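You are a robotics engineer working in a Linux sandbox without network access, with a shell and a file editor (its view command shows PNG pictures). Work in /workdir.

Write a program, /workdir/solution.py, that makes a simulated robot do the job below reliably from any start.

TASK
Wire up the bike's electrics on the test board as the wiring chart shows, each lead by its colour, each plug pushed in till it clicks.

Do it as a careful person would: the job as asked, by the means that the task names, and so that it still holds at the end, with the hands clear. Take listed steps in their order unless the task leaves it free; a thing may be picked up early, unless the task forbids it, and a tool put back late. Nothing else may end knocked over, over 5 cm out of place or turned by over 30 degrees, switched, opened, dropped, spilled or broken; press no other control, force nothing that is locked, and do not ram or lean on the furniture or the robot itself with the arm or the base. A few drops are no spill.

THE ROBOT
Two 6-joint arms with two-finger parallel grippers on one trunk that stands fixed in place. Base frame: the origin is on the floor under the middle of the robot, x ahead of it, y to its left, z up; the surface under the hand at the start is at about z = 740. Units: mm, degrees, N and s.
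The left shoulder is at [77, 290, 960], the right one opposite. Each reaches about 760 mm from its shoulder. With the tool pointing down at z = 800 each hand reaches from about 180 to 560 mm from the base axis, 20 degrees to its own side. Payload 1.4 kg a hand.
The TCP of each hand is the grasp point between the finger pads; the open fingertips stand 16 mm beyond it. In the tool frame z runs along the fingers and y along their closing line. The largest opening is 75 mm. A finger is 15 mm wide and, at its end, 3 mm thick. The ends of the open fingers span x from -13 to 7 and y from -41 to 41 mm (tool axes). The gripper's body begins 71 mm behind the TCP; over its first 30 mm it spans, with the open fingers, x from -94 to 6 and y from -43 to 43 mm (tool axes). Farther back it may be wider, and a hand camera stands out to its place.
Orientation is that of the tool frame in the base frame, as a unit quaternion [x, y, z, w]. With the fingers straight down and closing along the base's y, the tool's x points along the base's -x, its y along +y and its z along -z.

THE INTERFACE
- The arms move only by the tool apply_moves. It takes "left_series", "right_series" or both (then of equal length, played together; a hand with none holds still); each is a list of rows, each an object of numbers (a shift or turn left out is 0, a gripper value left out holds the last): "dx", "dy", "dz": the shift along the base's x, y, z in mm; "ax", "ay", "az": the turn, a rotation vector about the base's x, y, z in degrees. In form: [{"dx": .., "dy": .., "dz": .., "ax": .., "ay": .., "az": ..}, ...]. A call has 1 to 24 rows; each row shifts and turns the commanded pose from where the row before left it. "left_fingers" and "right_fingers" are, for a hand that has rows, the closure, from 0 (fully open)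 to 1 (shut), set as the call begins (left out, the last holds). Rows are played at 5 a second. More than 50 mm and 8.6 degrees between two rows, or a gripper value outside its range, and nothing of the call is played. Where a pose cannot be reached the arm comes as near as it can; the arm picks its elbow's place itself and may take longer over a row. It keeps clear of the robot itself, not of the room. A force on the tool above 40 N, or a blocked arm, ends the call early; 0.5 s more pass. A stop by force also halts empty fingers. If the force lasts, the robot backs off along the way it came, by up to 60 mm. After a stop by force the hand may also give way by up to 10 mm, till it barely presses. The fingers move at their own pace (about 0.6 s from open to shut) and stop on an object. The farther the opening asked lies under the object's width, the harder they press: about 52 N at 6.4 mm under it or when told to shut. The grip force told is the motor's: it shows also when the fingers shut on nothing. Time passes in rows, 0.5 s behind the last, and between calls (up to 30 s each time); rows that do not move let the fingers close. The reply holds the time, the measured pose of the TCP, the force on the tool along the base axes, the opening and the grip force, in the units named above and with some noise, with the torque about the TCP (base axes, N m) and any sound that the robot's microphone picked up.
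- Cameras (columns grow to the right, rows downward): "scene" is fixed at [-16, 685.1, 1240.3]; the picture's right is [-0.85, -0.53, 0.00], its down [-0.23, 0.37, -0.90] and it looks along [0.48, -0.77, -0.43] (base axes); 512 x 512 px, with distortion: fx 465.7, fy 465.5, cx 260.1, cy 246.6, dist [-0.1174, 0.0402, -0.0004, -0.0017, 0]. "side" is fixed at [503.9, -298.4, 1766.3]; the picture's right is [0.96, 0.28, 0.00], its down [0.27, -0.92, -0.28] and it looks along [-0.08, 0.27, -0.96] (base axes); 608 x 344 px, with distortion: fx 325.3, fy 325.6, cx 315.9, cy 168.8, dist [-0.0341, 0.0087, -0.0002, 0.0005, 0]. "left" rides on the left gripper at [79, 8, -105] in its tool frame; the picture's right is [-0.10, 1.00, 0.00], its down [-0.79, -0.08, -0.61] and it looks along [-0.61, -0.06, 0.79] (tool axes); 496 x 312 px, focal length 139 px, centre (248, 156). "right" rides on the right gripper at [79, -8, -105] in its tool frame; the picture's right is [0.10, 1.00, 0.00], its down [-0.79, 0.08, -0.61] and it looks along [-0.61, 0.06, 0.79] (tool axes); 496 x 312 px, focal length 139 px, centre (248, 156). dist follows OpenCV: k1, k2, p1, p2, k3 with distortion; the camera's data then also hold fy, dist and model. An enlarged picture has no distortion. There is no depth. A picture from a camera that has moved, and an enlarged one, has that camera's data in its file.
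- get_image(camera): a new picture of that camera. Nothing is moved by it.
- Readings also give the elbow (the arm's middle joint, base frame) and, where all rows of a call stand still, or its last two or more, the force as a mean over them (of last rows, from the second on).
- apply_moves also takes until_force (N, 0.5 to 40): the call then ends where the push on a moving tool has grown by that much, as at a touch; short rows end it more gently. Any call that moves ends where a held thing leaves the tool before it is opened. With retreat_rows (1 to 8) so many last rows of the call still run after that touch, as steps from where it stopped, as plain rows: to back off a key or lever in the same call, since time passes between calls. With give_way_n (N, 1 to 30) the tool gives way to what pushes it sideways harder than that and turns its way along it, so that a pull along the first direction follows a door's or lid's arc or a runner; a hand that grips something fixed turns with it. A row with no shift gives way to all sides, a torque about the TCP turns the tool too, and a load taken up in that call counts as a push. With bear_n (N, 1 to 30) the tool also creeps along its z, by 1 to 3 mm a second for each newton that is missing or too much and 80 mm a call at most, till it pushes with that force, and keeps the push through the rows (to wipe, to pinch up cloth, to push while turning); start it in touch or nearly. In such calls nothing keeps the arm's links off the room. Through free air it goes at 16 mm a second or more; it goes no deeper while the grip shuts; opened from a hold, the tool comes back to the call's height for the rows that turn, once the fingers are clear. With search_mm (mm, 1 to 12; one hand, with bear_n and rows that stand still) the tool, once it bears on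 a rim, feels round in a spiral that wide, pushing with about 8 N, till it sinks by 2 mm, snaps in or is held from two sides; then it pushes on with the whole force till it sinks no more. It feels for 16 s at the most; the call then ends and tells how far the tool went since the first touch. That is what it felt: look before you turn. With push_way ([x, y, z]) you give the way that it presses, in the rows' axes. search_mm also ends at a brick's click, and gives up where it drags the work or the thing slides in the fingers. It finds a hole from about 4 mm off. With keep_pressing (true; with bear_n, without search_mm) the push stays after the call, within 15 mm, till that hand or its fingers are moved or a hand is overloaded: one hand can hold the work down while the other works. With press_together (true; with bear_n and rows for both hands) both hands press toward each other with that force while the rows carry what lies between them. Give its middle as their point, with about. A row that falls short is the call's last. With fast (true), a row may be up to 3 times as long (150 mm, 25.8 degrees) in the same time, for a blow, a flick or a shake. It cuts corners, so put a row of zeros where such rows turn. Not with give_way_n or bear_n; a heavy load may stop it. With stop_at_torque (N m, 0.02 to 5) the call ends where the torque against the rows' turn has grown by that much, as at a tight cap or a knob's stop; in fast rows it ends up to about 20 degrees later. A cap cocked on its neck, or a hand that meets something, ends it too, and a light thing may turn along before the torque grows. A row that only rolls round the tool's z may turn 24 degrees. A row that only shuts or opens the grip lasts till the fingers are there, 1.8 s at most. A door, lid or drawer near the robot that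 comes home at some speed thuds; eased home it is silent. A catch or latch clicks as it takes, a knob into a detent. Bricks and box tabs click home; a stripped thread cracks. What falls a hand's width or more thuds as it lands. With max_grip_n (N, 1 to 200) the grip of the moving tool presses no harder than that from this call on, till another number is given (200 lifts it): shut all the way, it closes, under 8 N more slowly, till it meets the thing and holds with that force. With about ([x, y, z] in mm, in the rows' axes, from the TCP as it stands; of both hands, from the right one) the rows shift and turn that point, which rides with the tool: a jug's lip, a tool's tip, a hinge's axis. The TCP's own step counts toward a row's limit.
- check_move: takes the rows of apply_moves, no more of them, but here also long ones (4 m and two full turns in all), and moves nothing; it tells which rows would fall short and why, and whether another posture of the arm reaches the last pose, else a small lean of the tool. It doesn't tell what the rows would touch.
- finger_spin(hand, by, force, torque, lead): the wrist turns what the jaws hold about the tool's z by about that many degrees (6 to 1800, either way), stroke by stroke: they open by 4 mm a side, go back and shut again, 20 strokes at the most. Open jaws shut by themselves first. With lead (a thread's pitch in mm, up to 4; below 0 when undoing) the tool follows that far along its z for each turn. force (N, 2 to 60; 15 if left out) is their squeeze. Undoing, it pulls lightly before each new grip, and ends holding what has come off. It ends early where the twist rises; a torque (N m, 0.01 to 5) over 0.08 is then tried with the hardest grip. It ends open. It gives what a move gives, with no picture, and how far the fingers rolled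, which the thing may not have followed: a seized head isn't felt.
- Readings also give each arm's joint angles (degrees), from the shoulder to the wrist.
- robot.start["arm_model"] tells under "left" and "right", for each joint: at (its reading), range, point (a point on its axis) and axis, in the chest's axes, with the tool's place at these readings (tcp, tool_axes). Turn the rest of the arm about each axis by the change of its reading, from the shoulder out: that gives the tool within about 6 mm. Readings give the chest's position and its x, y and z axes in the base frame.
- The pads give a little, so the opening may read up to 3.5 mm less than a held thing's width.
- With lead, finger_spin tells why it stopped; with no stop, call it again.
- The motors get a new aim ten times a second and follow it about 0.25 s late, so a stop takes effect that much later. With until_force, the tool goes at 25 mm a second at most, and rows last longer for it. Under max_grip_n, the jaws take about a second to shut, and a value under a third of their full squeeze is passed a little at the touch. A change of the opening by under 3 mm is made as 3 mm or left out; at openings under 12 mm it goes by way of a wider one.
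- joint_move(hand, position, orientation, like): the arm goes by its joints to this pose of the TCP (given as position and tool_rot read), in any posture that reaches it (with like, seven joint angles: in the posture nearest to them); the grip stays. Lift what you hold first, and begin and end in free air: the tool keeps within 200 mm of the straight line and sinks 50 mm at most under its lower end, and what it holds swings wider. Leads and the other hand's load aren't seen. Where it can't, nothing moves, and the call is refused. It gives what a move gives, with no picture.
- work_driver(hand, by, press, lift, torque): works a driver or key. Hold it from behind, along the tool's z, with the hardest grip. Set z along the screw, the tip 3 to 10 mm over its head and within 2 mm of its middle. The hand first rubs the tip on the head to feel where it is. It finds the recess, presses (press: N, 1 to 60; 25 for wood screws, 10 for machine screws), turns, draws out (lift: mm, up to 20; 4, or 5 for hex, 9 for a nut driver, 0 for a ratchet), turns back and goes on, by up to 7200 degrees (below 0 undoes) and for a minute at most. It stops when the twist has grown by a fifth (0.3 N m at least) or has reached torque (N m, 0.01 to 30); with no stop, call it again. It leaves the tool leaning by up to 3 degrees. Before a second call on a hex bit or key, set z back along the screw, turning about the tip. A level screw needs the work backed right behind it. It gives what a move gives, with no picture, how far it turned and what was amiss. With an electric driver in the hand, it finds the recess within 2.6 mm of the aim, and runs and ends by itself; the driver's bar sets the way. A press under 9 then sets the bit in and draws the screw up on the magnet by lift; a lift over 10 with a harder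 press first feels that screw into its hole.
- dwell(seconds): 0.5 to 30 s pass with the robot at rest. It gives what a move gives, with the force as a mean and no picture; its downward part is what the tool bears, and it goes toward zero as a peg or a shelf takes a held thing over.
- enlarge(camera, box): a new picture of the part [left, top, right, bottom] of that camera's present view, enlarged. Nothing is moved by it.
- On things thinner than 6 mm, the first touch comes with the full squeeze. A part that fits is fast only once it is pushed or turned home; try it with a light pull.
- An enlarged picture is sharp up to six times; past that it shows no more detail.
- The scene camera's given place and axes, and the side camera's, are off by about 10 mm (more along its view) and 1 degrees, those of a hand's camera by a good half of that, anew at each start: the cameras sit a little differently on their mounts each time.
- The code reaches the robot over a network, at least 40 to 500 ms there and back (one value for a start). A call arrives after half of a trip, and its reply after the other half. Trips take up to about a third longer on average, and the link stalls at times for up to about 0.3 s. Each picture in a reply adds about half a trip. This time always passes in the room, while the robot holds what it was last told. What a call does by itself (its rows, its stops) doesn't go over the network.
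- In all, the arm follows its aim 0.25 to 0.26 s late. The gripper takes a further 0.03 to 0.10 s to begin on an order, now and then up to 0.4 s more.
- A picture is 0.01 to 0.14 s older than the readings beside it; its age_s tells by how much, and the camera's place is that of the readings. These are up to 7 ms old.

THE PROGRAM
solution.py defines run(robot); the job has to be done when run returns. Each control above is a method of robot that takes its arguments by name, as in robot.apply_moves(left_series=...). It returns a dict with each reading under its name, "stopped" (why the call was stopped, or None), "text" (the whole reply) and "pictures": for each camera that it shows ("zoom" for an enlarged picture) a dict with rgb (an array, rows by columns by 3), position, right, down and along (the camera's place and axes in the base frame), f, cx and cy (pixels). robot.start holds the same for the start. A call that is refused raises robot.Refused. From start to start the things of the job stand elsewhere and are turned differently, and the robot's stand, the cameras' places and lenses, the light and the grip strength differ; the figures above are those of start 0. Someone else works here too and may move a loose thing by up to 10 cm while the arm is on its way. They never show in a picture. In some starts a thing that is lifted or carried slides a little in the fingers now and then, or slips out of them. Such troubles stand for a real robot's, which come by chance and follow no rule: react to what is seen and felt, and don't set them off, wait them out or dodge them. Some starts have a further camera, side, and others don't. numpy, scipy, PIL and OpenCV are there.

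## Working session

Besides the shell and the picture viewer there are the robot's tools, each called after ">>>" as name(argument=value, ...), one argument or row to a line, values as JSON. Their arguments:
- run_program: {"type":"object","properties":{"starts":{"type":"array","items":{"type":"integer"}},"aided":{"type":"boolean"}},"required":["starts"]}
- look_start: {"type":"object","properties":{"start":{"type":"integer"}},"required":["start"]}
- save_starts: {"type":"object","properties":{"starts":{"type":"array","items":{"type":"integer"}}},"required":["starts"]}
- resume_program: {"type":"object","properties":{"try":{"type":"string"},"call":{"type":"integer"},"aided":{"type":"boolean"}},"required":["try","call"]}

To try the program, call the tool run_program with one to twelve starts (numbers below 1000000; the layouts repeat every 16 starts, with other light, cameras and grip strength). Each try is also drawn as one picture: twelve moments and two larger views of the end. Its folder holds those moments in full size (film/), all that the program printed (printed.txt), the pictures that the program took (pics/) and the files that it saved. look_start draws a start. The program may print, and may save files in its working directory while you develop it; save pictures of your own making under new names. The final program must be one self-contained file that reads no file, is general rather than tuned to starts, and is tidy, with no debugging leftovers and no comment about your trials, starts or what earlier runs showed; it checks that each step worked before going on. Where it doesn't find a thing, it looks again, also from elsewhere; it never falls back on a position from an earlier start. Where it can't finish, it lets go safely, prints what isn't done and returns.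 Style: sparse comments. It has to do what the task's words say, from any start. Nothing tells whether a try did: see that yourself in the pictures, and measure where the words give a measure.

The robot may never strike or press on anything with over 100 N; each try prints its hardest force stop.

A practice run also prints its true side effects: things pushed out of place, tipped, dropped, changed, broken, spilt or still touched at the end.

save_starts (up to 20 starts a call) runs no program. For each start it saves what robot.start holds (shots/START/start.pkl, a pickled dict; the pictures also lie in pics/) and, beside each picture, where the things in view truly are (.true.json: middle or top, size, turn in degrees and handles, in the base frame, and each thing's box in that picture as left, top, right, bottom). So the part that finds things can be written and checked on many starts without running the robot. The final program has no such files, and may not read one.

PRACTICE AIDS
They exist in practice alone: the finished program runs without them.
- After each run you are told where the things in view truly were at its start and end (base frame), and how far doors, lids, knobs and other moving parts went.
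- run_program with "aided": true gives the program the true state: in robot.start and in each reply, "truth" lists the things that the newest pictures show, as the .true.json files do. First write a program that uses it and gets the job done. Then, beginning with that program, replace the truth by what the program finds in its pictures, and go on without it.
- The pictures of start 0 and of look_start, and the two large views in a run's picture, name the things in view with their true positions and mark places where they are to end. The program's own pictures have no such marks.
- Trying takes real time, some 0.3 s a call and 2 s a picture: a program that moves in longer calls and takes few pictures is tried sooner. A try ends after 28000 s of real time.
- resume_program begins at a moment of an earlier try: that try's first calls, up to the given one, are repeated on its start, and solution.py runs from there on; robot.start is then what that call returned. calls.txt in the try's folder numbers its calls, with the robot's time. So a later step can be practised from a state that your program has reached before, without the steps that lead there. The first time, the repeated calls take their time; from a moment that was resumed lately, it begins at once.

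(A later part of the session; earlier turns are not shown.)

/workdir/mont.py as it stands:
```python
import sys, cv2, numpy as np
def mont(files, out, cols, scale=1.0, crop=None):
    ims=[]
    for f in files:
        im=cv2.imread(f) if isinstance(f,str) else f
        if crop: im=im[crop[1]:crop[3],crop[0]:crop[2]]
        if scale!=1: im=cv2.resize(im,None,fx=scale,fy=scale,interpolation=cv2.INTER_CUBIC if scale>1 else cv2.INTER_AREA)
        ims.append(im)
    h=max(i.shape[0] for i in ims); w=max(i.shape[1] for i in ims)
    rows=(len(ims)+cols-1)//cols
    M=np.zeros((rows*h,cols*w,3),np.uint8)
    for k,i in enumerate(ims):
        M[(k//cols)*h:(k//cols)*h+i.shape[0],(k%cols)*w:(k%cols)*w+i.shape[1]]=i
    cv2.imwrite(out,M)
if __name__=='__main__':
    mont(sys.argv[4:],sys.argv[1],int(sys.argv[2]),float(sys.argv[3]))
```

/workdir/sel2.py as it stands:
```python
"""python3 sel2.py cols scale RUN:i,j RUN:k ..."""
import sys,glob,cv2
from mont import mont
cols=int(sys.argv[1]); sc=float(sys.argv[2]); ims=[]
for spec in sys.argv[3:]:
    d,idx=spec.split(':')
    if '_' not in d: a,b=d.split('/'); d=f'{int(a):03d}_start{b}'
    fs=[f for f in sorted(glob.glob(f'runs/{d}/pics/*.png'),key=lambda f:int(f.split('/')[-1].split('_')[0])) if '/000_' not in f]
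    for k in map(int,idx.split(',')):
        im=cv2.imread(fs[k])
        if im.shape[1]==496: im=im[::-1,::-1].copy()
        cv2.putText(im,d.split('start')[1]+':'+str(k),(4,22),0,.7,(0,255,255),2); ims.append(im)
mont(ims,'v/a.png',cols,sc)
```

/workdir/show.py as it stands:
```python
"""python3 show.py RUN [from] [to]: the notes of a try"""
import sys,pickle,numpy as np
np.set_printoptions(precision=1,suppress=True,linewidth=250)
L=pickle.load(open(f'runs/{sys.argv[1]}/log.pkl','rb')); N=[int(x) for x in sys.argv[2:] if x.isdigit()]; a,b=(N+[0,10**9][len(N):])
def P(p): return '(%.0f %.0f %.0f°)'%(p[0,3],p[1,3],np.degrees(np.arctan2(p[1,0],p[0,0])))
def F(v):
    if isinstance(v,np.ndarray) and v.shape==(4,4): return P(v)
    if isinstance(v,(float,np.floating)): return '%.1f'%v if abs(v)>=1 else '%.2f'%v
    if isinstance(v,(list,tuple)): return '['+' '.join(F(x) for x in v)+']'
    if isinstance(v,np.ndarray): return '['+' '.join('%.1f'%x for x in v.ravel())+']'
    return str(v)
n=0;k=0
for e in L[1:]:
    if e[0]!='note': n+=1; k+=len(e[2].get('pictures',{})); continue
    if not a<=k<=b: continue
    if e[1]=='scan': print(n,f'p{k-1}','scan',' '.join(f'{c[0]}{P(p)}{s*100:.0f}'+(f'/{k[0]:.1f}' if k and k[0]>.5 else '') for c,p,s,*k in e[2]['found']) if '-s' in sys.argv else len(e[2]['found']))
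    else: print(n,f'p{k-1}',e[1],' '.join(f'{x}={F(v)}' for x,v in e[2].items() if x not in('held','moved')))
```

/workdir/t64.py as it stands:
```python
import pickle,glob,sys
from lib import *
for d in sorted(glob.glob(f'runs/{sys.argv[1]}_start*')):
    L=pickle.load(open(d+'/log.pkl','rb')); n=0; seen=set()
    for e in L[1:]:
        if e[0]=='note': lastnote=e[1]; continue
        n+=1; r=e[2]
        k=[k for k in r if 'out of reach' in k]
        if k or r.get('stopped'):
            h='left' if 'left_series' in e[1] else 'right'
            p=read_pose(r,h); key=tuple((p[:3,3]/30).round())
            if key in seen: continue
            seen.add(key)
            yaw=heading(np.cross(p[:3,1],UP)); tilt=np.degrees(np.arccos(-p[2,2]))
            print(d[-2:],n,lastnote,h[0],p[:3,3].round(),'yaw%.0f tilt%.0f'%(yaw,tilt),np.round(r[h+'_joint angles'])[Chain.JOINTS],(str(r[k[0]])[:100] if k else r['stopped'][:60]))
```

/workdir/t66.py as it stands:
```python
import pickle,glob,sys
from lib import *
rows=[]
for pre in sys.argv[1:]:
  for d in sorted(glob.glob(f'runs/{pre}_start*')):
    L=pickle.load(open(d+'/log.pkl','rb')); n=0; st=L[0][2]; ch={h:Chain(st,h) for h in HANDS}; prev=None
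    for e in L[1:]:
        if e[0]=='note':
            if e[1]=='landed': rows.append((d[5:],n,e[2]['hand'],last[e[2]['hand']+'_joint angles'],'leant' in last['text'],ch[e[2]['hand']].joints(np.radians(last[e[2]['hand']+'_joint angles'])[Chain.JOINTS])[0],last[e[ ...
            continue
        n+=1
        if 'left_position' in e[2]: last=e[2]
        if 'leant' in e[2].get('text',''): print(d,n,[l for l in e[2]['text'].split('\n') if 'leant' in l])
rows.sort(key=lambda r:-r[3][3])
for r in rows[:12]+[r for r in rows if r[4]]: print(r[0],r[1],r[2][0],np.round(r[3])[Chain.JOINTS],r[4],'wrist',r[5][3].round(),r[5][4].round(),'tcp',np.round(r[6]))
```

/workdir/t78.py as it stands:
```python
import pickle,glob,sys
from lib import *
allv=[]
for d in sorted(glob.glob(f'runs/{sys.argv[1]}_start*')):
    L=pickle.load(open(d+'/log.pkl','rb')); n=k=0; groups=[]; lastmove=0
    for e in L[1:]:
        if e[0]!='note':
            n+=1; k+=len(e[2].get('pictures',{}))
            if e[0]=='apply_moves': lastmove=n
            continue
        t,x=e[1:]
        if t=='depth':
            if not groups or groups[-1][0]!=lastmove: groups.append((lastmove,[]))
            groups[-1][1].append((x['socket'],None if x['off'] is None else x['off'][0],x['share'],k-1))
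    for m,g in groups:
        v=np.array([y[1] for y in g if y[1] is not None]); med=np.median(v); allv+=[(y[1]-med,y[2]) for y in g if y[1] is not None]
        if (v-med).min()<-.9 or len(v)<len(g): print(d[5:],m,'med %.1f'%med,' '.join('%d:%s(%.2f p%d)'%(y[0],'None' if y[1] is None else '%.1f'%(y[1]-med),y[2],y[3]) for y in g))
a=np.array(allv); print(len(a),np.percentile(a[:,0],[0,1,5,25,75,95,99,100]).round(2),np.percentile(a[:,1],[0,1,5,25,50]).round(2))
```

>>> run_program(
  starts=[38,39,40,41,42,43,44,45,46,47,48,49],
)

```text
start 38: the program ran to its end; ended at 919 s after 525 calls; force stops 0; side effects: none; picture: runs/037_start38/film.png
truly, at the start (base frame, mm): white lead middle [384.0, -28.0, 742.0]; white plug middle [472.0, 44.0, 746.0], turned -63.0 degrees; white plug middle [494.0, 1.0, 746.0], turned -63.0 degrees; purple lead middle [308.0, -252.0, 742.0]; purple plug middle [414.0, -214.0, 746.0], turned -83.0 degrees; purple plug middle [420.0, -262.0, 746.0], turned -83.0 degrees; orange lead middle [349.0, 329.0, 742.0]; orange plug middle [459.0, 305.0, 746.0], turned -115.0 degrees; orange plug middle [439.0, 261.0, 746.0], turned -115.0 degrees; red lead middle [368.0, -178.0, 742.0]; red plug middle [478.0, -150.0, 746.0], turned -88.0 degrees; red plug middle [479.0, -198.0, 746.0], turned -88.0 degrees; yellow lead middle [355.0, 128.0, 742.0]; yellow plug middle [467.0, 139.0, 746.0], turned -96.0 degrees; yellow plug middle [462.0, 92.0, 746.0], turned -96.0 degrees; blue lead middle [385.0, -382.0, 742.0]
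truly, at the end (base frame, mm): white lead middle [438.0, 156.0, 761.0]; white plug middle [529.0, 278.0, 778.0], turned -89.0 degrees; white plug middle [529.0, 34.0, 778.0], turned -90.0 degrees; purple lead middle [422.0, 156.0, 756.0]; purple plug middle [529.0, 188.0, 777.0], turned -90.0 degrees; purple plug middle [529.0, 120.0, 778.0], turned -90.0 degrees; orange lead middle [425.0, 6.0, 758.0]; orange plug middle [529.0, 77.0, 777.0], turned -91.0 degrees; orange plug middle [529.0, -70.0, 777.0], turned -91.0 degrees; red lead middle [425.0, -103.0, 758.0]; red plug middle [529.0, -27.0, 778.0], turned -90.0 degrees; red plug middle [529.0, -178.0, 779.0], turned -90.0 degrees; yellow lead middle [425.0, -211.0, 760.0]; yellow plug middle [529.0, -135.0, 778.0], turned -90.0 degrees; yellow plug middle [529.0, -283.0, 778.0], turned -90.0 degrees; blue lead middle [425.0, -316.0, 758.0]
All leads are plugged in.

start 39: the program ran to its end; ended at 1239 s after 816 calls; force stops 0; side effects: none; picture: runs/037_start39/film.png
truly, at the start (base frame, mm): white lead middle [362.0, 41.0, 743.0]; white plug middle [477.0, 48.0, 746.0], turned -93.0 degrees; white plug middle [465.0, 9.0, 746.0], turned -95.0 degrees; purple lead middle [258.0, -325.0, 742.0]; purple plug middle [352.0, -263.0, 746.0], turned -69.0 degrees; purple plug middle [369.0, -308.0, 746.0], turned -69.0 degrees; orange lead middle [334.0, 334.0, 742.0]; orange plug middle [443.0, 303.0, 746.0], turned -118.0 degrees; orange plug middle [420.0, 261.0, 746.0], turned -118.0 degrees; red lead middle [301.0, -124.0, 742.0]; red plug middle [411.0, -152.0, 746.0], turned -117.0 degrees; red plug middle [389.0, -195.0, 746.0], turned -117.0 degrees; yellow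 lead middle [362.0, 169.0, 742.0]; yellow plug middle [473.0, 187.0, 746.0], turned -93.0 degrees; yellow plug middle [470.0, 139.0, 746.0], turned -93.0 degrees; blue lead middle [280.0, -461.0, 742.0]
truly, at the end (base frame, mm): white lead middle [439.0, 156.0, 758.0]; white plug middle [529.0, 278.0, 778.0], turned -90.0 degrees; white plug middle [529.0, 34.0, 778.0], turned -91.0 degrees; purple lead middle [425.0, 149.0, 761.0]; purple plug middle [529.0, 188.0, 778.0], turned -90.0 degrees; purple plug middle [529.0, 120.0, 778.0], turned -90.0 degrees; orange lead middle [424.0, 5.0, 759.0]; orange plug middle [529.0, 77.0, 778.0], turned -90.0 degrees; orange plug middle [529.0, -69.0, 778.0], turned -93.0 degrees; red lead middle [425.0, -102.0, 758.0]; red plug middle [529.0, -27.0, 778.0], turned -89.0 degrees; red plug middle [529.0, -178.0, 778.0], turned -90.0 degrees; yellow lead middle [425.0, -217.0, 760.0]; yellow plug middle [529.0, -135.0, 777.0], turned -90.0 degrees; yellow plug middle [529.0, -283.0, 778.0], turned -90.0 degrees; blue lead middle [425.0, -314.0, 759.0]
All leads are plugged in.

start 40: the program ran to its end; ended at 1055 s after 557 calls; force stops 0; side effects: none; picture: runs/037_start40/film.png
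truly, at the start (base frame, mm): white lead middle [309.0, 160.0, 742.0]; white plug middle [422.0, 151.0, 746.0], turned -107.0 degrees; white plug middle [409.0, 105.0, 746.0], turned -107.0 degrees; purple lead middle [296.0, -180.0, 744.0]; purple plug middle [403.0, -220.0, 746.0], turned -124.0 degrees; purple plug middle [374.0, -259.0, 746.0], turned -121.0 degrees; orange lead middle [283.0, 389.0, 742.0]; orange plug middle [395.0, 400.0, 746.0], turned -96.0 degrees; orange plug middle [390.0, 352.0, 746.0], turned -96.0 degrees; red lead middle [270.0, -152.0, 743.0]; red plug middle [361.0, -90.0, 746.0], turned -71.0 degrees; red plug middle [386.0, -137.0, 746.0], turned -75.0 degrees; yellow lead middle [299.0, 241.0, 742.0]; yellow plug middle [404.0, 283.0, 746.0], turned -81.0 degrees; yellow plug middle [412.0, 235.0, 746.0], turned -81.0 degrees; blue lead middle [305.0, -333.0, 742.0]
truly, at the end (base frame, mm): white lead middle [389.0, 256.0, 758.0]; white plug middle [479.0, 378.0, 778.0], turned -90.0 degrees; white plug middle [479.0, 134.0, 778.0], turned -90.0 degrees; purple lead middle [375.0, 259.0, 770.0]; purple plug middle [479.0, 288.0, 778.0], turned 90.0 degrees; purple plug middle [479.0, 220.0, 778.0], turned 18.0 degrees; orange lead middle [375.0, 104.0, 759.0]; orange plug middle [479.0, 177.0, 778.0], turned -90.0 degrees; orange plug middle [479.0, 30.0, 778.0], turned -90.0 degrees; red lead middle [375.0, -2.0, 756.0]; red plug middle [479.0, 73.0, 777.0], turned -90.0 degrees; red plug middle [479.0, -78.0, 778.0], turned -90.0 degrees; yellow lead middle [377.0, -101.0, 764.0]; yellow plug middle [479.0, -183.0, 778.0], turned -90.0 degrees; yellow plug middle [479.0, -35.0, 778.0], turned 90.0 degrees; blue lead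 middle [374.0, -216.0, 759.0]
All leads are plugged in.

start 41: the program ran to its end; ended at 749 s after 475 calls; force stops 0; side effects: none; picture: runs/037_start41/film.png
truly, at the start (base frame, mm): white lead middle [342.0, 54.0, 742.0]; white plug middle [450.0, 80.0, 746.0], turned -88.0 degrees; white plug middle [454.0, 40.0, 746.0], turned -91.0 degrees; purple lead middle [377.0, -309.0, 742.0]; purple plug middle [489.0, -304.0, 746.0], turned -100.0 degrees; purple plug middle [481.0, -352.0, 746.0], turned -100.0 degrees; orange lead middle [363.0, 309.0, 742.0]; orange plug middle [476.0, 317.0, 746.0], turned -98.0 degrees; orange plug middle [469.0, 270.0, 746.0], turned -98.0 degrees; red lead middle [388.0, -187.0, 742.0]; red plug middle [500.0, -174.0, 746.0], turned -96.0 degrees; red plug middle [495.0, -222.0, 746.0], turned -96.0 degrees; yellow lead middle [345.0, 123.0, 742.0]; yellow plug middle [450.0, 174.0, 746.0], turned -73.0 degrees; yellow plug middle [454.0, 129.0, 746.0], turned -76.0 degrees; blue lead middle [333.0, -421.0, 742.0]
truly, at the end (base frame, mm): white lead middle [439.0, 156.0, 759.0]; white plug middle [529.0, 278.0, 778.0], turned -90.0 degrees; white plug middle [529.0, 34.0, 778.0], turned -91.0 degrees; purple lead middle [421.0, 155.0, 758.0]; purple plug middle [529.0, 188.0, 778.0], turned -91.0 degrees; purple plug middle [529.0, 120.0, 778.0], turned -91.0 degrees; orange lead middle [425.0, 7.0, 759.0]; orange plug middle [529.0, 77.0, 778.0], turned -91.0 degrees; orange plug middle [529.0, -70.0, 778.0], turned -91.0 degrees; red lead middle [425.0, -103.0, 759.0]; red plug middle [529.0, -27.0, 778.0], turned -90.0 degrees; red plug middle [529.0, -178.0, 778.0], turned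 -90.0 degrees; yellow lead middle [426.0, -211.0, 757.0]; yellow plug middle [529.0, -135.0, 779.0], turned -90.0 degrees; yellow plug middle [529.0, -283.0, 778.0], turned -90.0 degrees; blue lead middle [425.0, -316.0, 756.0]
All leads are plugged in.

start 42: the program ran to its end; ended at 899 s after 508 calls; force stops 1, the hardest at 40 N; side effects: none; picture: runs/037_start42/film.png
truly, at the start (base frame, mm): white lead middle [340.0, 152.0, 742.0]; white plug middle [451.0, 173.0, 746.0], turned -91.0 degrees; white plug middle [450.0, 125.0, 746.0], turned -92.0 degrees; purple lead middle [245.0, -276.0, 742.0]; purple plug middle [344.0, -222.0, 746.0], turned -74.0 degrees; purple plug middle [358.0, -268.0, 746.0], turned -74.0 degrees; orange lead middle [297.0, 385.0, 742.0]; orange plug middle [409.0, 388.0, 746.0], turned -101.0 degrees; orange plug middle [401.0, 340.0, 746.0], turned -101.0 degrees; red lead middle [280.0, -112.0, 742.0]; red plug middle [389.0, -80.0, 746.0], turned -86.0 degrees; red plug middle [392.0, -128.0, 746.0], turned -86.0 degrees; yellow lead middle [324.0, 301.0, 742.0]; yellow plug middle [434.0, 274.0, 746.0], turned -116.0 degrees; yellow plug middle [413.0, 231.0, 746.0], turned -116.0 degrees; blue lead middle [309.0, -352.0, 742.0]
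truly, at the end (base frame, mm): white lead middle [388.0, 255.0, 764.0]; white plug middle [479.0, 378.0, 778.0], turned -90.0 degrees; white plug middle [479.0, 134.0, 778.0], turned -91.0 degrees; purple lead middle [371.0, 251.0, 758.0]; purple plug middle [479.0, 287.0, 778.0], turned -90.0 degrees; purple plug middle [479.0, 220.0, 778.0], turned -90.0 degrees; orange lead middle [375.0, 106.0, 758.0]; orange plug middle [479.0, 177.0, 779.0], turned -90.0 degrees; orange plug middle [479.0, 30.0, 777.0], turned -91.0 degrees; red lead middle [375.0, -4.0, 757.0]; red plug middle [479.0, 72.0, 778.0], turned -87.0 degrees; red plug middle [479.0, -78.0, 777.0], turned -90.0 degrees; yellow lead middle [375.0, -109.0, 759.0]; yellow plug middle [479.0, -35.0, 779.0], turned -90.0 degrees; yellow plug middle [479.0, -184.0, 778.0], turned -89.0 degrees; blue lead middle [374.0, -215.0, 758.0]
All leads are plugged in.

start 43: the program ran to its end; ended at 926 s after 583 calls; force stops 0; side effects: none; picture: runs/037_start43/film.png
truly, at the start (base frame, mm): white lead middle [385.0, 16.0, 742.0]; white plug middle [498.0, 23.0, 746.0], turned -99.0 degrees; white plug middle [491.0, -25.0, 746.0], turned -99.0 degrees; purple lead middle [263.0, -410.0, 742.0]; purple plug middle [339.0, -324.0, 746.0], turned -53.0 degrees; purple plug middle [364.0, -363.0, 746.0], turned -55.0 degrees; orange lead middle [385.0, 294.0, 742.0]; orange plug middle [500.0, 282.0, 746.0], turned -115.0 degrees; orange plug middle [479.0, 238.0, 746.0], turned -115.0 degrees; red lead middle [383.0, -229.0, 742.0]; red plug middle [494.0, -205.0, 746.0], turned -90.0 degrees; red plug middle [493.0, -253.0, 746.0], turned -90.0 degrees; yellow lead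 middle [393.0, 124.0, 742.0]; yellow plug middle [504.0, 148.0, 746.0], turned -90.0 degrees; yellow plug middle [504.0, 100.0, 746.0], turned -90.0 degrees; blue lead middle [338.0, -464.0, 744.0]
truly, at the end (base frame, mm): white lead middle [440.0, 104.0, 758.0]; white plug middle [529.0, 228.0, 778.0], turned -90.0 degrees; white plug middle [529.0, -16.0, 778.0], turned -90.0 degrees; purple lead middle [432.0, 78.0, 767.0]; purple plug middle [529.0, 138.0, 777.0], turned -162.0 degrees; purple plug middle [529.0, 70.0, 778.0], turned -90.0 degrees; orange lead middle [425.0, -51.0, 759.0]; orange plug middle [529.0, 27.0, 778.0], turned -90.0 degrees; orange plug middle [529.0, -120.0, 779.0], turned -90.0 degrees; red lead middle [425.0, -154.0, 757.0]; red plug middle [529.0, -77.0, 778.0], turned -89.0 degrees; red plug middle [529.0, -228.0, 778.0], turned -90.0 degrees; yellow lead middle [425.0, -261.0, 757.0]; yellow plug middle [529.0, -185.0, 777.0], turned -90.0 degrees; yellow plug middle [529.0, -334.0, 778.0], turned -90.0 degrees; blue lead middle [439.0, -366.0, 760.0]
All leads are plugged in.

start 44: the program ran to its end; ended at 805 s after 530 calls; force stops 0; side effects: none; picture: runs/037_start44/film.png
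truly, at the start (base frame, mm): white lead middle [363.0, 73.0, 743.0]; white plug middle [468.0, 45.0, 746.0], turned -121.0 degrees; white plug middle [452.0, -2.0, 746.0], turned -117.0 degrees; purple lead middle [290.0, -343.0, 742.0]; purple plug middle [386.0, -283.0, 746.0], turned -70.0 degrees; purple plug middle [402.0, -329.0, 746.0], turned -70.0 degrees; orange lead middle [323.0, 235.0, 742.0]; orange plug middle [421.0, 292.0, 746.0], turned -72.0 degrees; orange plug middle [436.0, 246.0, 746.0], turned -72.0 degrees; red lead middle [357.0, -206.0, 742.0]; red plug middle [470.0, -213.0, 746.0], turned -106.0 degrees; red plug middle [457.0, -259.0, 746.0], turned -106.0 degrees; yellow lead middle [328.0, 93.0, 744.0]; yellow plug middle [432.0, 136.0, 747.0], turned -82.0 degrees; yellow plug middle [441.0, 86.0, 747.0], turned -81.0 degrees; blue lead middle [382.0, -436.0, 742.0]
truly, at the end (base frame, mm): white lead middle [440.0, 156.0, 761.0]; white plug middle [529.0, 34.0, 777.0], turned 90.0 degrees; white plug middle [529.0, 278.0, 778.0], turned 90.0 degrees; purple lead middle [421.0, 157.0, 758.0]; purple plug middle [529.0, 188.0, 778.0], turned -90.0 degrees; purple plug middle [529.0, 120.0, 778.0], turned -90.0 degrees; orange lead middle [425.0, 5.0, 759.0]; orange plug middle [529.0, 77.0, 778.0], turned -91.0 degrees; orange plug middle [529.0, -70.0, 777.0], turned -90.0 degrees; red lead middle [425.0, -105.0, 757.0]; red plug middle [529.0, -27.0, 778.0], turned -90.0 degrees; red plug middle [529.0, -178.0, 778.0], turned -90.0 degrees; yellow lead middle [425.0, -210.0, 758.0]; yellow plug middle [529.0, -135.0, 778.0], turned -89.0 degrees; yellow plug middle [529.0, -283.0, 778.0], turned -90.0 degrees; blue lead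 middle [424.0, -317.0, 761.0]
All leads are plugged in.

start 45: the program ran to its end; ended at 848 s after 575 calls; force stops 0; side effects: none; picture: runs/037_start45/film.png
truly, at the start (base frame, mm): white lead middle [341.0, 23.0, 742.0]; white plug middle [451.0, 33.0, 746.0], turned -97.0 degrees; white plug middle [452.0, -9.0, 746.0], turned -94.0 degrees; purple lead middle [280.0, -234.0, 742.0]; purple plug middle [388.0, -267.0, 746.0], turned -119.0 degrees; purple plug middle [365.0, -309.0, 746.0], turned -119.0 degrees; orange lead middle [350.0, 254.0, 742.0]; orange plug middle [453.0, 298.0, 746.0], turned -79.0 degrees; orange plug middle [463.0, 251.0, 746.0], turned -79.0 degrees; red lead middle [279.0, -124.0, 743.0]; red plug middle [394.0, -104.0, 746.0], turned -93.0 degrees; red plug middle [384.0, -149.0, 746.0], turned -85.0 degrees; yellow lead middle [347.0, 75.0, 744.0]; yellow plug middle [451.0, 120.0, 746.0], turned -74.0 degrees; yellow plug middle [457.0, 80.0, 746.0], turned -75.0 degrees; blue lead middle [303.0, -470.0, 742.0]
truly, at the end (base frame, mm): white lead middle [437.0, 157.0, 769.0]; white plug middle [529.0, 278.0, 777.0], turned -90.0 degrees; white plug middle [529.0, 34.0, 778.0], turned -90.0 degrees; purple lead middle [432.0, 131.0, 764.0]; purple plug middle [529.0, 120.0, 778.0], turned -79.0 degrees; purple plug middle [529.0, 188.0, 778.0], turned -164.0 degrees; orange lead middle [425.0, 3.0, 758.0]; orange plug middle [529.0, 77.0, 778.0], turned -90.0 degrees; orange plug middle [529.0, -70.0, 778.0], turned -90.0 degrees; red lead middle [431.0, -90.0, 760.0]; red plug middle [529.0, -27.0, 778.0], turned -90.0 degrees; red plug middle [529.0, -178.0, 777.0], turned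 20.0 degrees; yellow lead middle [425.0, -208.0, 757.0]; yellow plug middle [529.0, -135.0, 777.0], turned -90.0 degrees; yellow plug middle [529.0, -283.0, 778.0], turned -90.0 degrees; blue lead middle [424.0, -315.0, 759.0]
All leads are plugged in.

start 46: the program ran to its end; ended at 955 s after 583 calls; force stops 0; side effects: none; picture: runs/037_start46/film.png
truly, at the start (base frame, mm): white lead middle [320.0, 93.0, 743.0]; white plug middle [429.0, 66.0, 746.0], turned -109.0 degrees; white plug middle [410.0, 24.0, 746.0], turned -116.0 degrees; purple lead middle [327.0, -388.0, 744.0]; purple plug middle [426.0, -330.0, 746.0], turned -71.0 degrees; purple plug middle [438.0, -377.0, 746.0], turned -75.0 degrees; orange lead middle [363.0, 201.0, 742.0]; orange plug middle [462.0, 257.0, 746.0], turned -73.0 degrees; orange plug middle [476.0, 211.0, 746.0], turned -73.0 degrees; red lead middle [293.0, -147.0, 742.0]; red plug middle [406.0, -160.0, 746.0], turned -109.0 degrees; red plug middle [390.0, -205.0, 746.0], turned -109.0 degrees; yellow lead middle [360.0, 130.0, 743.0]; yellow plug middle [471.0, 152.0, 746.0], turned -91.0 degrees; yellow plug middle [469.0, 102.0, 746.0], turned -92.0 degrees; blue lead middle [307.0, -455.0, 743.0]
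truly, at the end (base frame, mm): white lead middle [443.0, 165.0, 772.0]; white plug middle [529.0, 278.0, 779.0], turned 19.0 degrees; white plug middle [529.0, 34.0, 777.0], turned -90.0 degrees; purple lead middle [421.0, 157.0, 758.0]; purple plug middle [529.0, 188.0, 778.0], turned -90.0 degrees; purple plug middle [529.0, 120.0, 778.0], turned -90.0 degrees; orange lead middle [425.0, 5.0, 758.0]; orange plug middle [529.0, 77.0, 778.0], turned -90.0 degrees; orange plug middle [529.0, -70.0, 777.0], turned -90.0 degrees; red lead middle [425.0, -102.0, 757.0]; red plug middle [529.0, -27.0, 779.0], turned -90.0 degrees; red plug middle [529.0, -178.0, 778.0], turned -90.0 degrees; yellow lead middle [425.0, -209.0, 758.0]; yellow plug middle [529.0, -135.0, 778.0], turned -90.0 degrees; yellow plug middle [529.0, -283.0, 778.0], turned -90.0 degrees; blue lead middle [424.0, -316.0, 761.0]
All leads are plugged in.

start 47: the program ran to its end; ended at 769 s after 496 calls; force stops 0; side effects: none; picture: runs/037_start47/film.png
truly, at the start (base frame, mm): white lead middle [322.0, 72.0, 742.0]; white plug middle [431.0, 100.0, 746.0], turned -88.0 degrees; white plug middle [433.0, 52.0, 746.0], turned -88.0 degrees; purple lead middle [300.0, -290.0, 742.0]; purple plug middle [412.0, -272.0, 746.0], turned -93.0 degrees; purple plug middle [409.0, -320.0, 746.0], turned -93.0 degrees; orange lead middle [327.0, 376.0, 742.0]; orange plug middle [437.0, 351.0, 746.0], turned -115.0 degrees; orange plug middle [417.0, 307.0, 746.0], turned -115.0 degrees; red lead middle [270.0, -112.0, 742.0]; red plug middle [382.0, -126.0, 746.0], turned -110.0 degrees; red plug middle [366.0, -171.0, 746.0], turned -110.0 degrees; yellow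 lead middle [309.0, 160.0, 742.0]; yellow plug middle [408.0, 216.0, 746.0], turned -73.0 degrees; yellow plug middle [422.0, 170.0, 746.0], turned -73.0 degrees; blue lead middle [282.0, -377.0, 742.0]
truly, at the end (base frame, mm): white lead middle [390.0, 205.0, 759.0]; white plug middle [479.0, 328.0, 778.0], turned -90.0 degrees; white plug middle [479.0, 83.0, 778.0], turned -88.0 degrees; purple lead middle [379.0, 178.0, 780.0]; purple plug middle [478.0, 236.0, 778.0], turned -87.0 degrees; purple plug middle [479.0, 170.0, 778.0], turned -90.0 degrees; orange lead middle [375.0, 53.0, 758.0]; orange plug middle [479.0, 127.0, 778.0], turned -90.0 degrees; orange plug middle [479.0, -20.0, 778.0], turned -90.0 degrees; red lead middle [375.0, -51.0, 757.0]; red plug middle [479.0, 23.0, 778.0], turned -90.0 degrees; red plug middle [479.0, -128.0, 777.0], turned -90.0 degrees; yellow lead middle [375.0, -159.0, 758.0]; yellow plug middle [479.0, -85.0, 778.0], turned -90.0 degrees; yellow plug middle [479.0, -234.0, 778.0], turned -90.0 degrees; blue lead middle [374.0, -266.0, 758.0]
All leads are plugged in.

start 48: the program ran to its end; ended at 1232 s after 771 calls; force stops 1, the hardest at 49 N; side effects: none; picture: runs/037_start48/film.png
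truly, at the start (base frame, mm): white lead middle [337.0, 112.0, 742.0]; white plug middle [452.0, 122.0, 746.0], turned -103.0 degrees; white plug middle [441.0, 75.0, 746.0], turned -103.0 degrees; purple lead middle [289.0, -199.0, 742.0]; purple plug middle [393.0, -244.0, 746.0], turned -128.0 degrees; purple plug middle [363.0, -283.0, 746.0], turned -120.0 degrees; orange lead middle [279.0, 268.0, 743.0]; orange plug middle [389.0, 295.0, 746.0], turned -87.0 degrees; orange plug middle [384.0, 278.0, 746.0], turned -71.0 degrees; red lead middle [257.0, -178.0, 744.0]; red plug middle [359.0, -145.0, 746.0], turned -91.0 degrees; red plug middle [375.0, -199.0, 747.0], turned -90.0 degrees; yellow lead middle [266.0, 200.0, 742.0]; yellow plug middle [378.0, 189.0, 746.0], turned -104.0 degrees; yellow plug middle [364.0, 143.0, 746.0], turned -109.0 degrees; blue lead middle [333.0, -325.0, 742.0]
truly, at the end (base frame, mm): white lead middle [388.0, 208.0, 775.0]; white plug middle [479.0, 84.0, 778.0], turned 90.0 degrees; white plug middle [479.0, 328.0, 778.0], turned 90.0 degrees; purple lead middle [387.0, 190.0, 767.0]; purple plug middle [478.0, 237.0, 778.0], turned -88.0 degrees; purple plug middle [479.0, 170.0, 777.0], turned -90.0 degrees; orange lead middle [375.0, 52.0, 758.0]; orange plug middle [479.0, 127.0, 778.0], turned -90.0 degrees; orange plug middle [479.0, -20.0, 778.0], turned -90.0 degrees; red lead middle [375.0, -53.0, 757.0]; red plug middle [479.0, 23.0, 777.0], turned -90.0 degrees; red plug middle [479.0, -128.0, 778.0], turned -90.0 degrees; yellow lead middle [375.0, -156.0, 760.0]; yellow plug middle [479.0, -84.0, 778.0], turned -91.0 degrees; yellow plug middle [479.0, -233.0, 779.0], turned -90.0 degrees; blue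 lead middle [376.0, -276.0, 759.0]
All leads are plugged in.

start 49: the program ran to its end; ended at 715 s after 478 calls; force stops 1, the hardest at 40 N; side effects: none; picture: runs/037_start49/film.png
truly, at the start (base frame, mm): white lead middle [330.0, 78.0, 742.0]; white plug middle [443.0, 66.0, 746.0], turned -108.0 degrees; white plug middle [428.0, 20.0, 746.0], turned -108.0 degrees; purple lead middle [253.0, -332.0, 741.0]; purple plug middle [360.0, -289.0, 746.0], turned -78.0 degrees; purple plug middle [362.0, -333.0, 747.0], turned -75.0 degrees; orange lead middle [347.0, 297.0, 742.0]; orange plug middle [460.0, 296.0, 746.0], turned -103.0 degrees; orange plug middle [449.0, 249.0, 746.0], turned -103.0 degrees; red lead middle [285.0, -168.0, 743.0]; red plug middle [381.0, -159.0, 747.0], turned -111.0 degrees; red plug middle [406.0, -205.0, 746.0], turned -95.0 degrees; yellow lead middle [336.0, 180.0, 742.0]; yellow plug middle [447.0, 201.0, 746.0], turned -91.0 degrees; yellow plug middle [446.0, 153.0, 746.0], turned -91.0 degrees; blue lead middle [337.0, -384.0, 743.0]
truly, at the end (base frame, mm): white lead middle [439.0, 156.0, 757.0]; white plug middle [529.0, 278.0, 778.0], turned -90.0 degrees; white plug middle [529.0, 34.0, 778.0], turned -90.0 degrees; purple lead middle [421.0, 156.0, 757.0]; purple plug middle [529.0, 188.0, 777.0], turned -90.0 degrees; purple plug middle [529.0, 120.0, 778.0], turned -90.0 degrees; orange lead middle [424.0, 4.0, 759.0]; orange plug middle [529.0, 77.0, 778.0], turned -90.0 degrees; orange plug middle [529.0, -70.0, 778.0], turned -90.0 degrees; red lead middle [425.0, -104.0, 760.0]; red plug middle [529.0, -178.0, 777.0], turned 90.0 degrees; red plug middle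 [529.0, -27.0, 778.0], turned 90.0 degrees; yellow lead middle [425.0, -210.0, 758.0]; yellow plug middle [529.0, -135.0, 778.0], turned -90.0 degrees; yellow plug middle [529.0, -283.0, 778.0], turned -90.0 degrees; blue lead middle [424.0, -317.0, 759.0]
All leads are plugged in.
```

```bash
cd /workdir && cp -r src src_037 && python3 brief.py 037 && python3 t66.py 037 | grep -i "runs/" ; python3 t64.py 037 | cut -c1-170; python3 t78.py 037 | tail -1
```

```text
38 n=525 t=918 cpu=21 | 42p22 pRNone put | 63p26 pL1 ok1 | 101p32 pL2 ok1 | 132p37 bR12 ok1 | 159p41 bR9 ok1 | 187p46 gR13 ok1 | 219p51 gR11 ok1 | 243p55 rR8 ok1 | 271p59 rR5 ok1 | 299p64 yR10 ok1 | 327p68 yR7 ok1 | 356p73 wL0 ok1 | 385p77 wL4 [402 fingers did not get down beside white ] | 406p82 wL4 ok1 | 435p87 oL3 ok1 | 464p91 oL6 ok1

39 n=816 t=1239 cpu=36 | 40p21 rR8 ok1 | 68p25 rR5 ok1 | 95p30 yR10 ok1 | 128p35 yR7 ok1 | 156p40 wL0 ok1 | 184p44 wL4 x3(7) x3(5) [219 white plug did not go in] put | 226p48 wL4 ok1 | 266p58 pRNone [268 something lies on or beside purple plug] | 286p66 pRNone [292 fingers did not get down beside purple] | 302p72 pRNone POP THUD put EMPTY10 | 340p84 pL1 put [360 purple plug did not go in] | 366p90 pL1 put [388 purple plug did not go in] | 390p95 pL1 [394 no purple plug there] | 398p98 pL1 [402 no purple plug there] | 407p101 yR10 ok1 | 433p105 bR9 ok1 | 463p109 bR12 ok1 | 493p114 gR13 ok1 | 521p118 gR11 ok1 | 549p123 oL3 ok1 | 578p127 oL6 ok1 | 606p131 pL2 put [622 purple plug did not go in] | 624p134 pL1 [628 no purple plug there] | 634p138 pL1 [638 no purple plug there] | 644p142 TUGp331.0 | 660p144 pL2 ok1 | 694p149 pL1 ok1 | 746p172 PRESS7 | 780p192 PRESS7

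40 n=557 t=1055 cpu=23 | 42p22 rR8 ok1 | 71p26 rL5 [73 something lies on or beside red plug] | 77p28 rL5 ok1 | 104p33 yL7 ok1 | 134p37 UNPLUG7 POP put | 154p41 yL7 THUD ok1 | 182p45 UNPLUG7 POP put | 195p47 yR10 ok1 | 224p51 yR7 [231 fingers did not close on plug alone] | 235p54 yR7 ok1 | 263p59 wL0 ok1 | 290p63 wL4 ok1 | 317p68 pL1 ok1 | 345p72 pL2 ok1 | 371p76 bR12 ok1 | 400p80 bR9 ok1 | 427p85 gR13 ok1 | 455p89 gR11 ok1 | 482p94 oL3 ok1 | 510p98 oL6 ok1

41 n=475 t=749 cpu=20 | 42p22 yR10 ok1 | 70p26 yR7 ok2 | 98p30 wL0 ok1 | 125p34 wL4 ok1 | 153p39 pRNone put | 172p42 pL1 ok1 | 200p46 pL2 ok1 | 228p51 bR12 ok1 | 256p55 bR9 ok1 | 282p60 gR13 ok1 | 310p64 gR11 ok1 | 337p69 rR8 ok1 | 370p74 rR5 ok1 | 398p79 oL3 ok1 | 427p83 oL6 ok1

42 n=508 t=898 cpu=23 | 42p22 rR8 ok1 | 70p26 rR5 ok1 | 97p31 yL7 ok1 | 125p35 yR10 ok1 | 153p40 pRNone put | 174p44 pL2 ok1 | 202p48 pL1 ok1 | 227p52 bR9 ok1 | 256p56 bR12 STOP ok1 | 288p62 gR13 ok1 | 316p66 gR11 ok1 | 343p71 oL3 ok1 | 371p75 oL6 ok2 | 397p79 wL4 ok1 | 425p83 wL0 ok1 | 472p105 PRESS6

43 n=583 t=926 cpu=25 | 38p21 rR8 ok1 | 65p25 rR5 ok1 | 93p30 yR10 ok1 | 120p34 yR7 ok1 | 144p38 wR4 ok1 | 172p42 wL0 ok1 | 199p47 pRNone [203 something lies on or beside purple plug] | 209p51 pR2 [215 something lies on or beside purple plug] | 221p56 pR2 [227 purple plug lies otherwise than expected] | 233p61 pRNone [240 fingers did not get down beside purple] | 244p65 TUGp391.0 | 262p68 pR2 ok1 | 290p72 UNPLUG2 POP put | 306p74 pR2 ok1 | 336p78 pL1 ok1 | 361p82 bR12 [363 something lies on or beside blue plug] | 367p84 bR9 [373 fingers did not get down beside blue p] | 377p87 bR12 [383 fingers did not get down beside blue p] | 387p90 bR9 ok1 | 420p95 bR12 ok1 | 449p101 gR13 ok1 | 478p105 gR11 ok1 | 505p110 oL3 ok1 | 534p114 oR6 ok1

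44 n=530 t=805 cpu=23 | 42p22 gR13 ok1 | 70p26 gR11 ok1 | 96p31 rR8 ok1 | 123p35 rR5 ok1 | 152p40 yR10 ok1 | 184p45 yR7 ok1 | 209p49 wR4 [211 something lies on or beside white plug] | 215p51 wRNone put | 237p55 wL0 ok1 | 265p59 wL4 ok1 | 295p65 oL3 ok1 | 323p69 oL6 ok1 | 350p74 pRNone put | 370p77 pL1 ok1 | 396p81 pL2 ok1 | 422p85 bR12 ok1 | 450p89 bR9 ok1 | 497p111 PRESS3

45 n=575 t=848 cpu=28 | 42p22 yR10 ok1 | 71p26 yR7 ok1 | 100p32 pRNone [105 fingers did not get down beside purple] | 113p37 pRNone [120 fingers did not get down beside purple] | 126p41 pRNone [138 fingers did not close on plug alone] | 144p46 pRNone [162 fingers did not get down beside purple] | 168p52 TUGp391.0 | 186p55 pRNone put | 208p59 pL1 ok1 | 240p64 pL2 ok1 | 266p68 bR9 ok1 | 293p72 bR12 ok1 | 320p77 gR13 ok1 | 348p81 gR11 ok1 | 370p85 TUGr391.0 | 385p87 rR5 ok1 | 412p91 rR8 ok1 | 441p96 oL3 ok1 | 470p100 oR6 ok1 | 499p105 wL0 ok1 | 526p109 wL4 ok1

46 n=583 t=955 cpu=24 | 40p21 rR8 ok1 | 67p25 rR5 ok1 | 95p30 yR10 ok1 | 124p34 yR7 ok1 | 150p38 wL0 ok1 | 178p42 wL4 [180 something lies on or beside white plug] | 184p44 wL4 ok1 | 212p49 pRNone put | 233p53 pL1 ok1 | 261p57 pL2 ok1 | 286p61 bR9 ok1 | 324p67 bR12 ok1 | 353p73 gR13 ok1 | 381p77 gR11 ok1 | 409p83 oL3 [411 something lies on or beside orange plug] | 419p87 oL3 POP x3(8) ok1 EMPTY0 EMPTY4 | 482p108 oL6 ok1 | 508p113 wL4 ok1 | 536p117 wL0 ok1

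47 n=496 t=769 cpu=21 | 40p21 rR8 ok1 | 68p25 rL5 [80 fingers did not get down beside red pl] | 84p29 rL5 ok1 | 111p34 yL7 ok1 | 139p38 yR10 ok1 | 164p43 pRNone put | 188p47 pL1 ok1 | 215p51 pL2 ok1 | 243p56 bR12 ok1 | 271p60 bR9 ok1 | 297p65 gR13 ok1 | 325p69 gR11 ok1 | 354p74 oL3 ok1 | 383p78 oR6 ok1 | 412p83 wL0 ok1 | 441p87 wL4 [443 something lies on or beside white plug] | 447p89 wL4 ok1

48 n=771 t=1232 cpu=28 | 42p22 pRNone put | 64p26 pL1 ok1 | 96p31 pL2 ok1 | 132p37 bR12 ok1 | 161p41 bR9 ok1 | 188p46 gR13 x3(6) STOP x3(26) [226 green plug did not go in] put | 237p50 gR11 ok1 | 265p54 gR13 put [284 green plug did not go in] | 286p58 gR13 ok1 | 314p63 rR8 ok1 | 343p67 rR5 ok1 | 371p72 yL7 ok1 | 399p76 yR10 ok1 | 427p81 oL6 ok1 | 461p86 oL3 ok1 | 490p91 wR4 [499 right arm did not follow] put | 508p96 wL0 [510 no white plug there] | 516p99 wL0 [529 fingers did not close on plug alone] | 535p104 wL0 ok2 | 565p108 wL4 [567 something lies on or beside white plug] | 571p110 wL4 x1(3) x1(3) [604 white plug did not go in] put | 614p114 wL4 put [627 white plug did not go in] | 631p117 UNPLUG0 POP put | 644p119 wL0 ok1 | 670p123 wL4 [672 something lies on or beside white plug] | 676p125 wL4 x0(1) ok1 | 736p148 PRESS3

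49 n=478 t=715 cpu=19 | 42p22 gR13 ok1 | 69p26 gR11 ok1 | 93p30 rR8 ok1 | 122p34 rR5 ok1 | 151p39 yR10 ok1 | 179p43 yR7 ok1 | 207p48 wL0 ok1 | 234p52 wL4 ok1 | 264p58 oL3 ok1 | 291p62 oL6 ok1 | 320p67 pRNone STOP put | 341p70 pL1 ok1 | 373p75 pL2 ok1 | 402p80 bR12 ok1 | 430p84 bR9 ok1

42 262 close r [ 379. -213.  757.] yaw-6 tilt35 [ 18.  22. 145. -21. 102.  22.] stopped in row 7 (right hand): the force on the tool passed 
48 225 push r [ 463. -417.  805.] yaw-1 tilt60 [-23.  27. 143. -47.  70. -10.] stopped in row 5 (right hand): the force on the tool passed 
49 328 touch r [ 346. -335.  752.] yaw13 tilt34 [-13.  18. 152. -21.  74. -21.] stopped in row 1 (right hand): the force on the tool passed 
037_start38 513 med -0.4 6:-1.5(0.98 p106) 7:-0.1(0.83 p107) 8:0.1(1.00 p108) 9:0.0(0.98 p109) 10:0.4(1.00 p110)
numpy/_core/fromnumeric.py:3860: RuntimeWarning: Mean of empty slice.
  return _methods._mean(a, axis=axis, dtype=dtype,
numpy/_core/_methods.py:144: RuntimeWarning: invalid value encountered in scalar divide
  ret = ret.dtype.type(ret / rcount)
Traceback (most recent call last):
  File "/workdir/t78.py", line 17, in <module>
    if (v-med).min()<-.9 or len(v)<len(g): print(d[5:],m,'med %.1f'%med,' '.join('%d:%s(%.2f p%d)'%(y[0],'None' if y[1] is None else '%.1f'%(y[1]-med),y[2],y[3]) for y in g))
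       ~~~~~~~~~~~^^
ValueError: zero-size array to reduction operation minimum which has no identity
```

View /workdir/runs/037_start47/film.png

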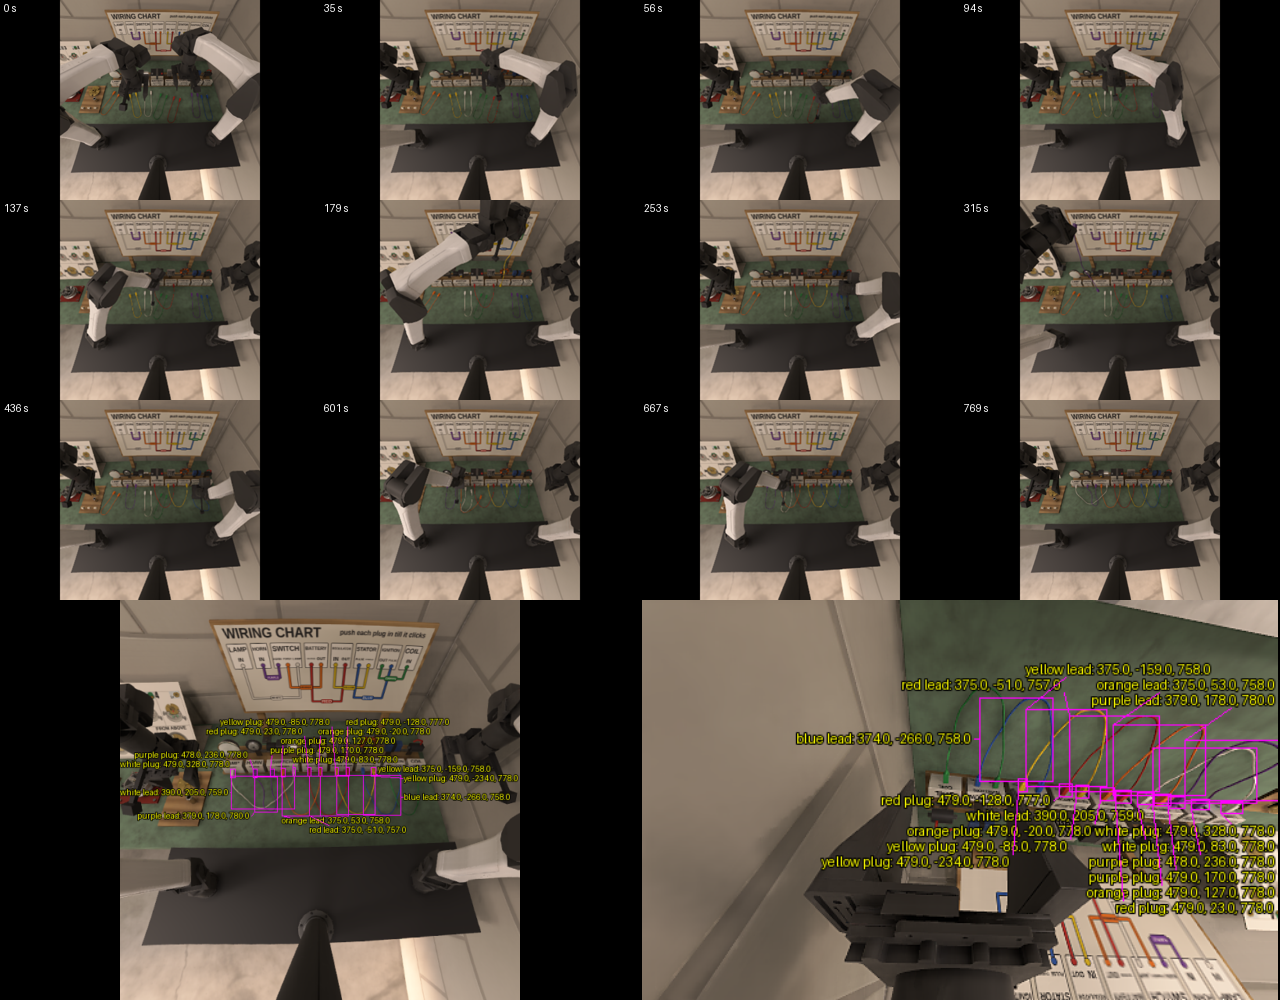

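```bash
cd /workdir && python3 show.py 037_start46 86 91 -s | grep -v scan | cut -c1-170; python3 show.py 037_start39 72 76 -s | grep -v scan | cut -c1-170; python3 show.py 037_start48 46 50 -s | grep -v scan | cut -c1-170;  python3 sel2.py 3 1 37/46:86,88,89,90 37/39:71,73,74 37/48:48,49
```

```text
419 p87 spot cost=21.7 spot=(442 10 1°)
419 p87 plan colour=orange hand=left socket=3 spot=(442 10 1°) side=-1
419 p87 take colour=orange hand=left plug=(452 263 21°) socket=3
421 p88 close colour=orange plug=(451 263 19°) share=0.82 crowding=1.8
426 p89 touch colour=orange toe=0.01 pitch=0.71 rise=-0.23 share=0.91 off=[-1.2 0.6 0.0] plug=(452 264 20°)
427 p89 shut opening=12.2
429 p89 hoisted opening=12.0 hook=[460.4 266.1 1213.5] hand=left
430 p89 hanging opening=12.0 hook=[485.2 12.8 1214.1] hand=left
431 p89 landed opening=12.0 spot=(442 10 1°) hand=left
435 p90 sight socket=3 holes=[] shift=[0.0 -0.0 0.0]
442 p90 probe now=[7.8 1.4 1.5]
443 p90 push now=[9.1 0.1 0.8] clicked=False stopped=None
444 p90 push now=[9.1 0.2 0.7] clicked=False stopped=None
446 p90 push now=[9.5 -0.1 0.8] clicked=False stopped=None
446 p90 try socket=3 aim=[0 0] clicked=False
454 p90 probe now=[6.9 1.3 1.7]
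455 p90 push now=[11.2 0.3 -0.9] clicked=True stopped=None
455 p90 try socket=3 aim=[0 2] clicked=True
302 p72 spot cost=150.2 spot=(451 158 0°)
302 p72 plan colour=purple hand=right socket=None spot=(451 158 0°) side=-1
302 p72 take colour=purple hand=right plug=(374 -220 23°) socket=None
304 p73 close colour=purple plug=(378 -219 22°) share=0.79 crowding=1.5
308 p74 touch colour=purple toe=0.46 pitch=6.9 rise=0.99 share=0.81 off=[-5.9 -3.2 -0.6] plug=(377 -221 24°)
312 p75 touch colour=purple toe=0.29 pitch=3.9 rise=0.35 share=0.80 off=[1.3 -0.3 -0.4] plug=(381 -219 24°)
313 p75 shut opening=11.9
315 p75 hoisted opening=11.9 hook=[385.1 -214.4 1216.6] hand=right
316 p75 hanging opening=11.9 hook=[493.6 158.3 1219.0] hand=right
317 p75 landed opening=11.9 spot=(451 158 0°) hand=right
317 p75 spot cost=961.6 spot=(451 150 0°)
317 p75 put colour=purple spot=(451 150 0°)
318 p75 resync gap=[1.2 -5.1 -6.8 -0.7 0.7 -0.4]
324 p75 resync gap=[-2.6 6.3 6.3 0.6 0.3 0.4]
188 p46 spot cost=35.3 spot=(384 -291 -0°)
188 p46 plan colour=green hand=right socket=13 spot=(384 -291 -0°) side=1
188 p46 take colour=green hand=right plug=(432 -77 6°) socket=13
190 p47 close colour=green plug=(432 -77 6°) share=1.0 crowding=0.00
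194 p48 touch colour=green toe=-0.49 pitch=-15.0 rise=-3.5 share=0.70 off=[2.6 0.5 0.5] plug=(434 -76 7°)
195 p48 shut opening=12.0
197 p48 hoisted opening=12.0 hook=[419.3 -28.1 1215.3] hand=right
198 p48 hanging opening=12.0 hook=[428.7 -288.5 1218.8] hand=right
199 p48 landed opening=12.0 spot=(384 -291 -0°) hand=right
203 p49 sight socket=13 holes=[11] shift=[-0.2 -0.4 0.0]
211 p49 probe now=[5.6 2.5 -0.3]
212 p49 push now=[6.0 1.9 -1.2] clicked=False stopped=None
213 p49 push now=[11.0 3.0 4.5] clicked=False stopped=None
214 p49 push now=[13.3 2.4 3.6] clicked=False stopped=None
214 p49 try socket=13 aim=[0 0] clicked=False
222 p49 probe now=[26.1 -1.1 22.4]
223 p49 push now=[24.9 -2.1 18.1] clicked=False stopped=None
224 p49 push now=[24.8 -2.5 17.6] clicked=False stopped=None
225 p49 push now=[18.9 0.4 7.9] clicked=False stopped=stopped in row 5 (right hand): the force on the tool passed its limit at 49 N (the readings are from after the stop)
225 p49 try socket=13 aim=[0 2] clicked=False
226 p49 trouble colour=green text=the green plug did not go in
227 p49 spot cost=3.2 spot=(382 -419 -0°)
227 p49 put colour=green spot=(382 -419 -0°)
228 p49 resync gap=[-11.7 -1.6 -13.4 0.5 3.4 -1.4]
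```

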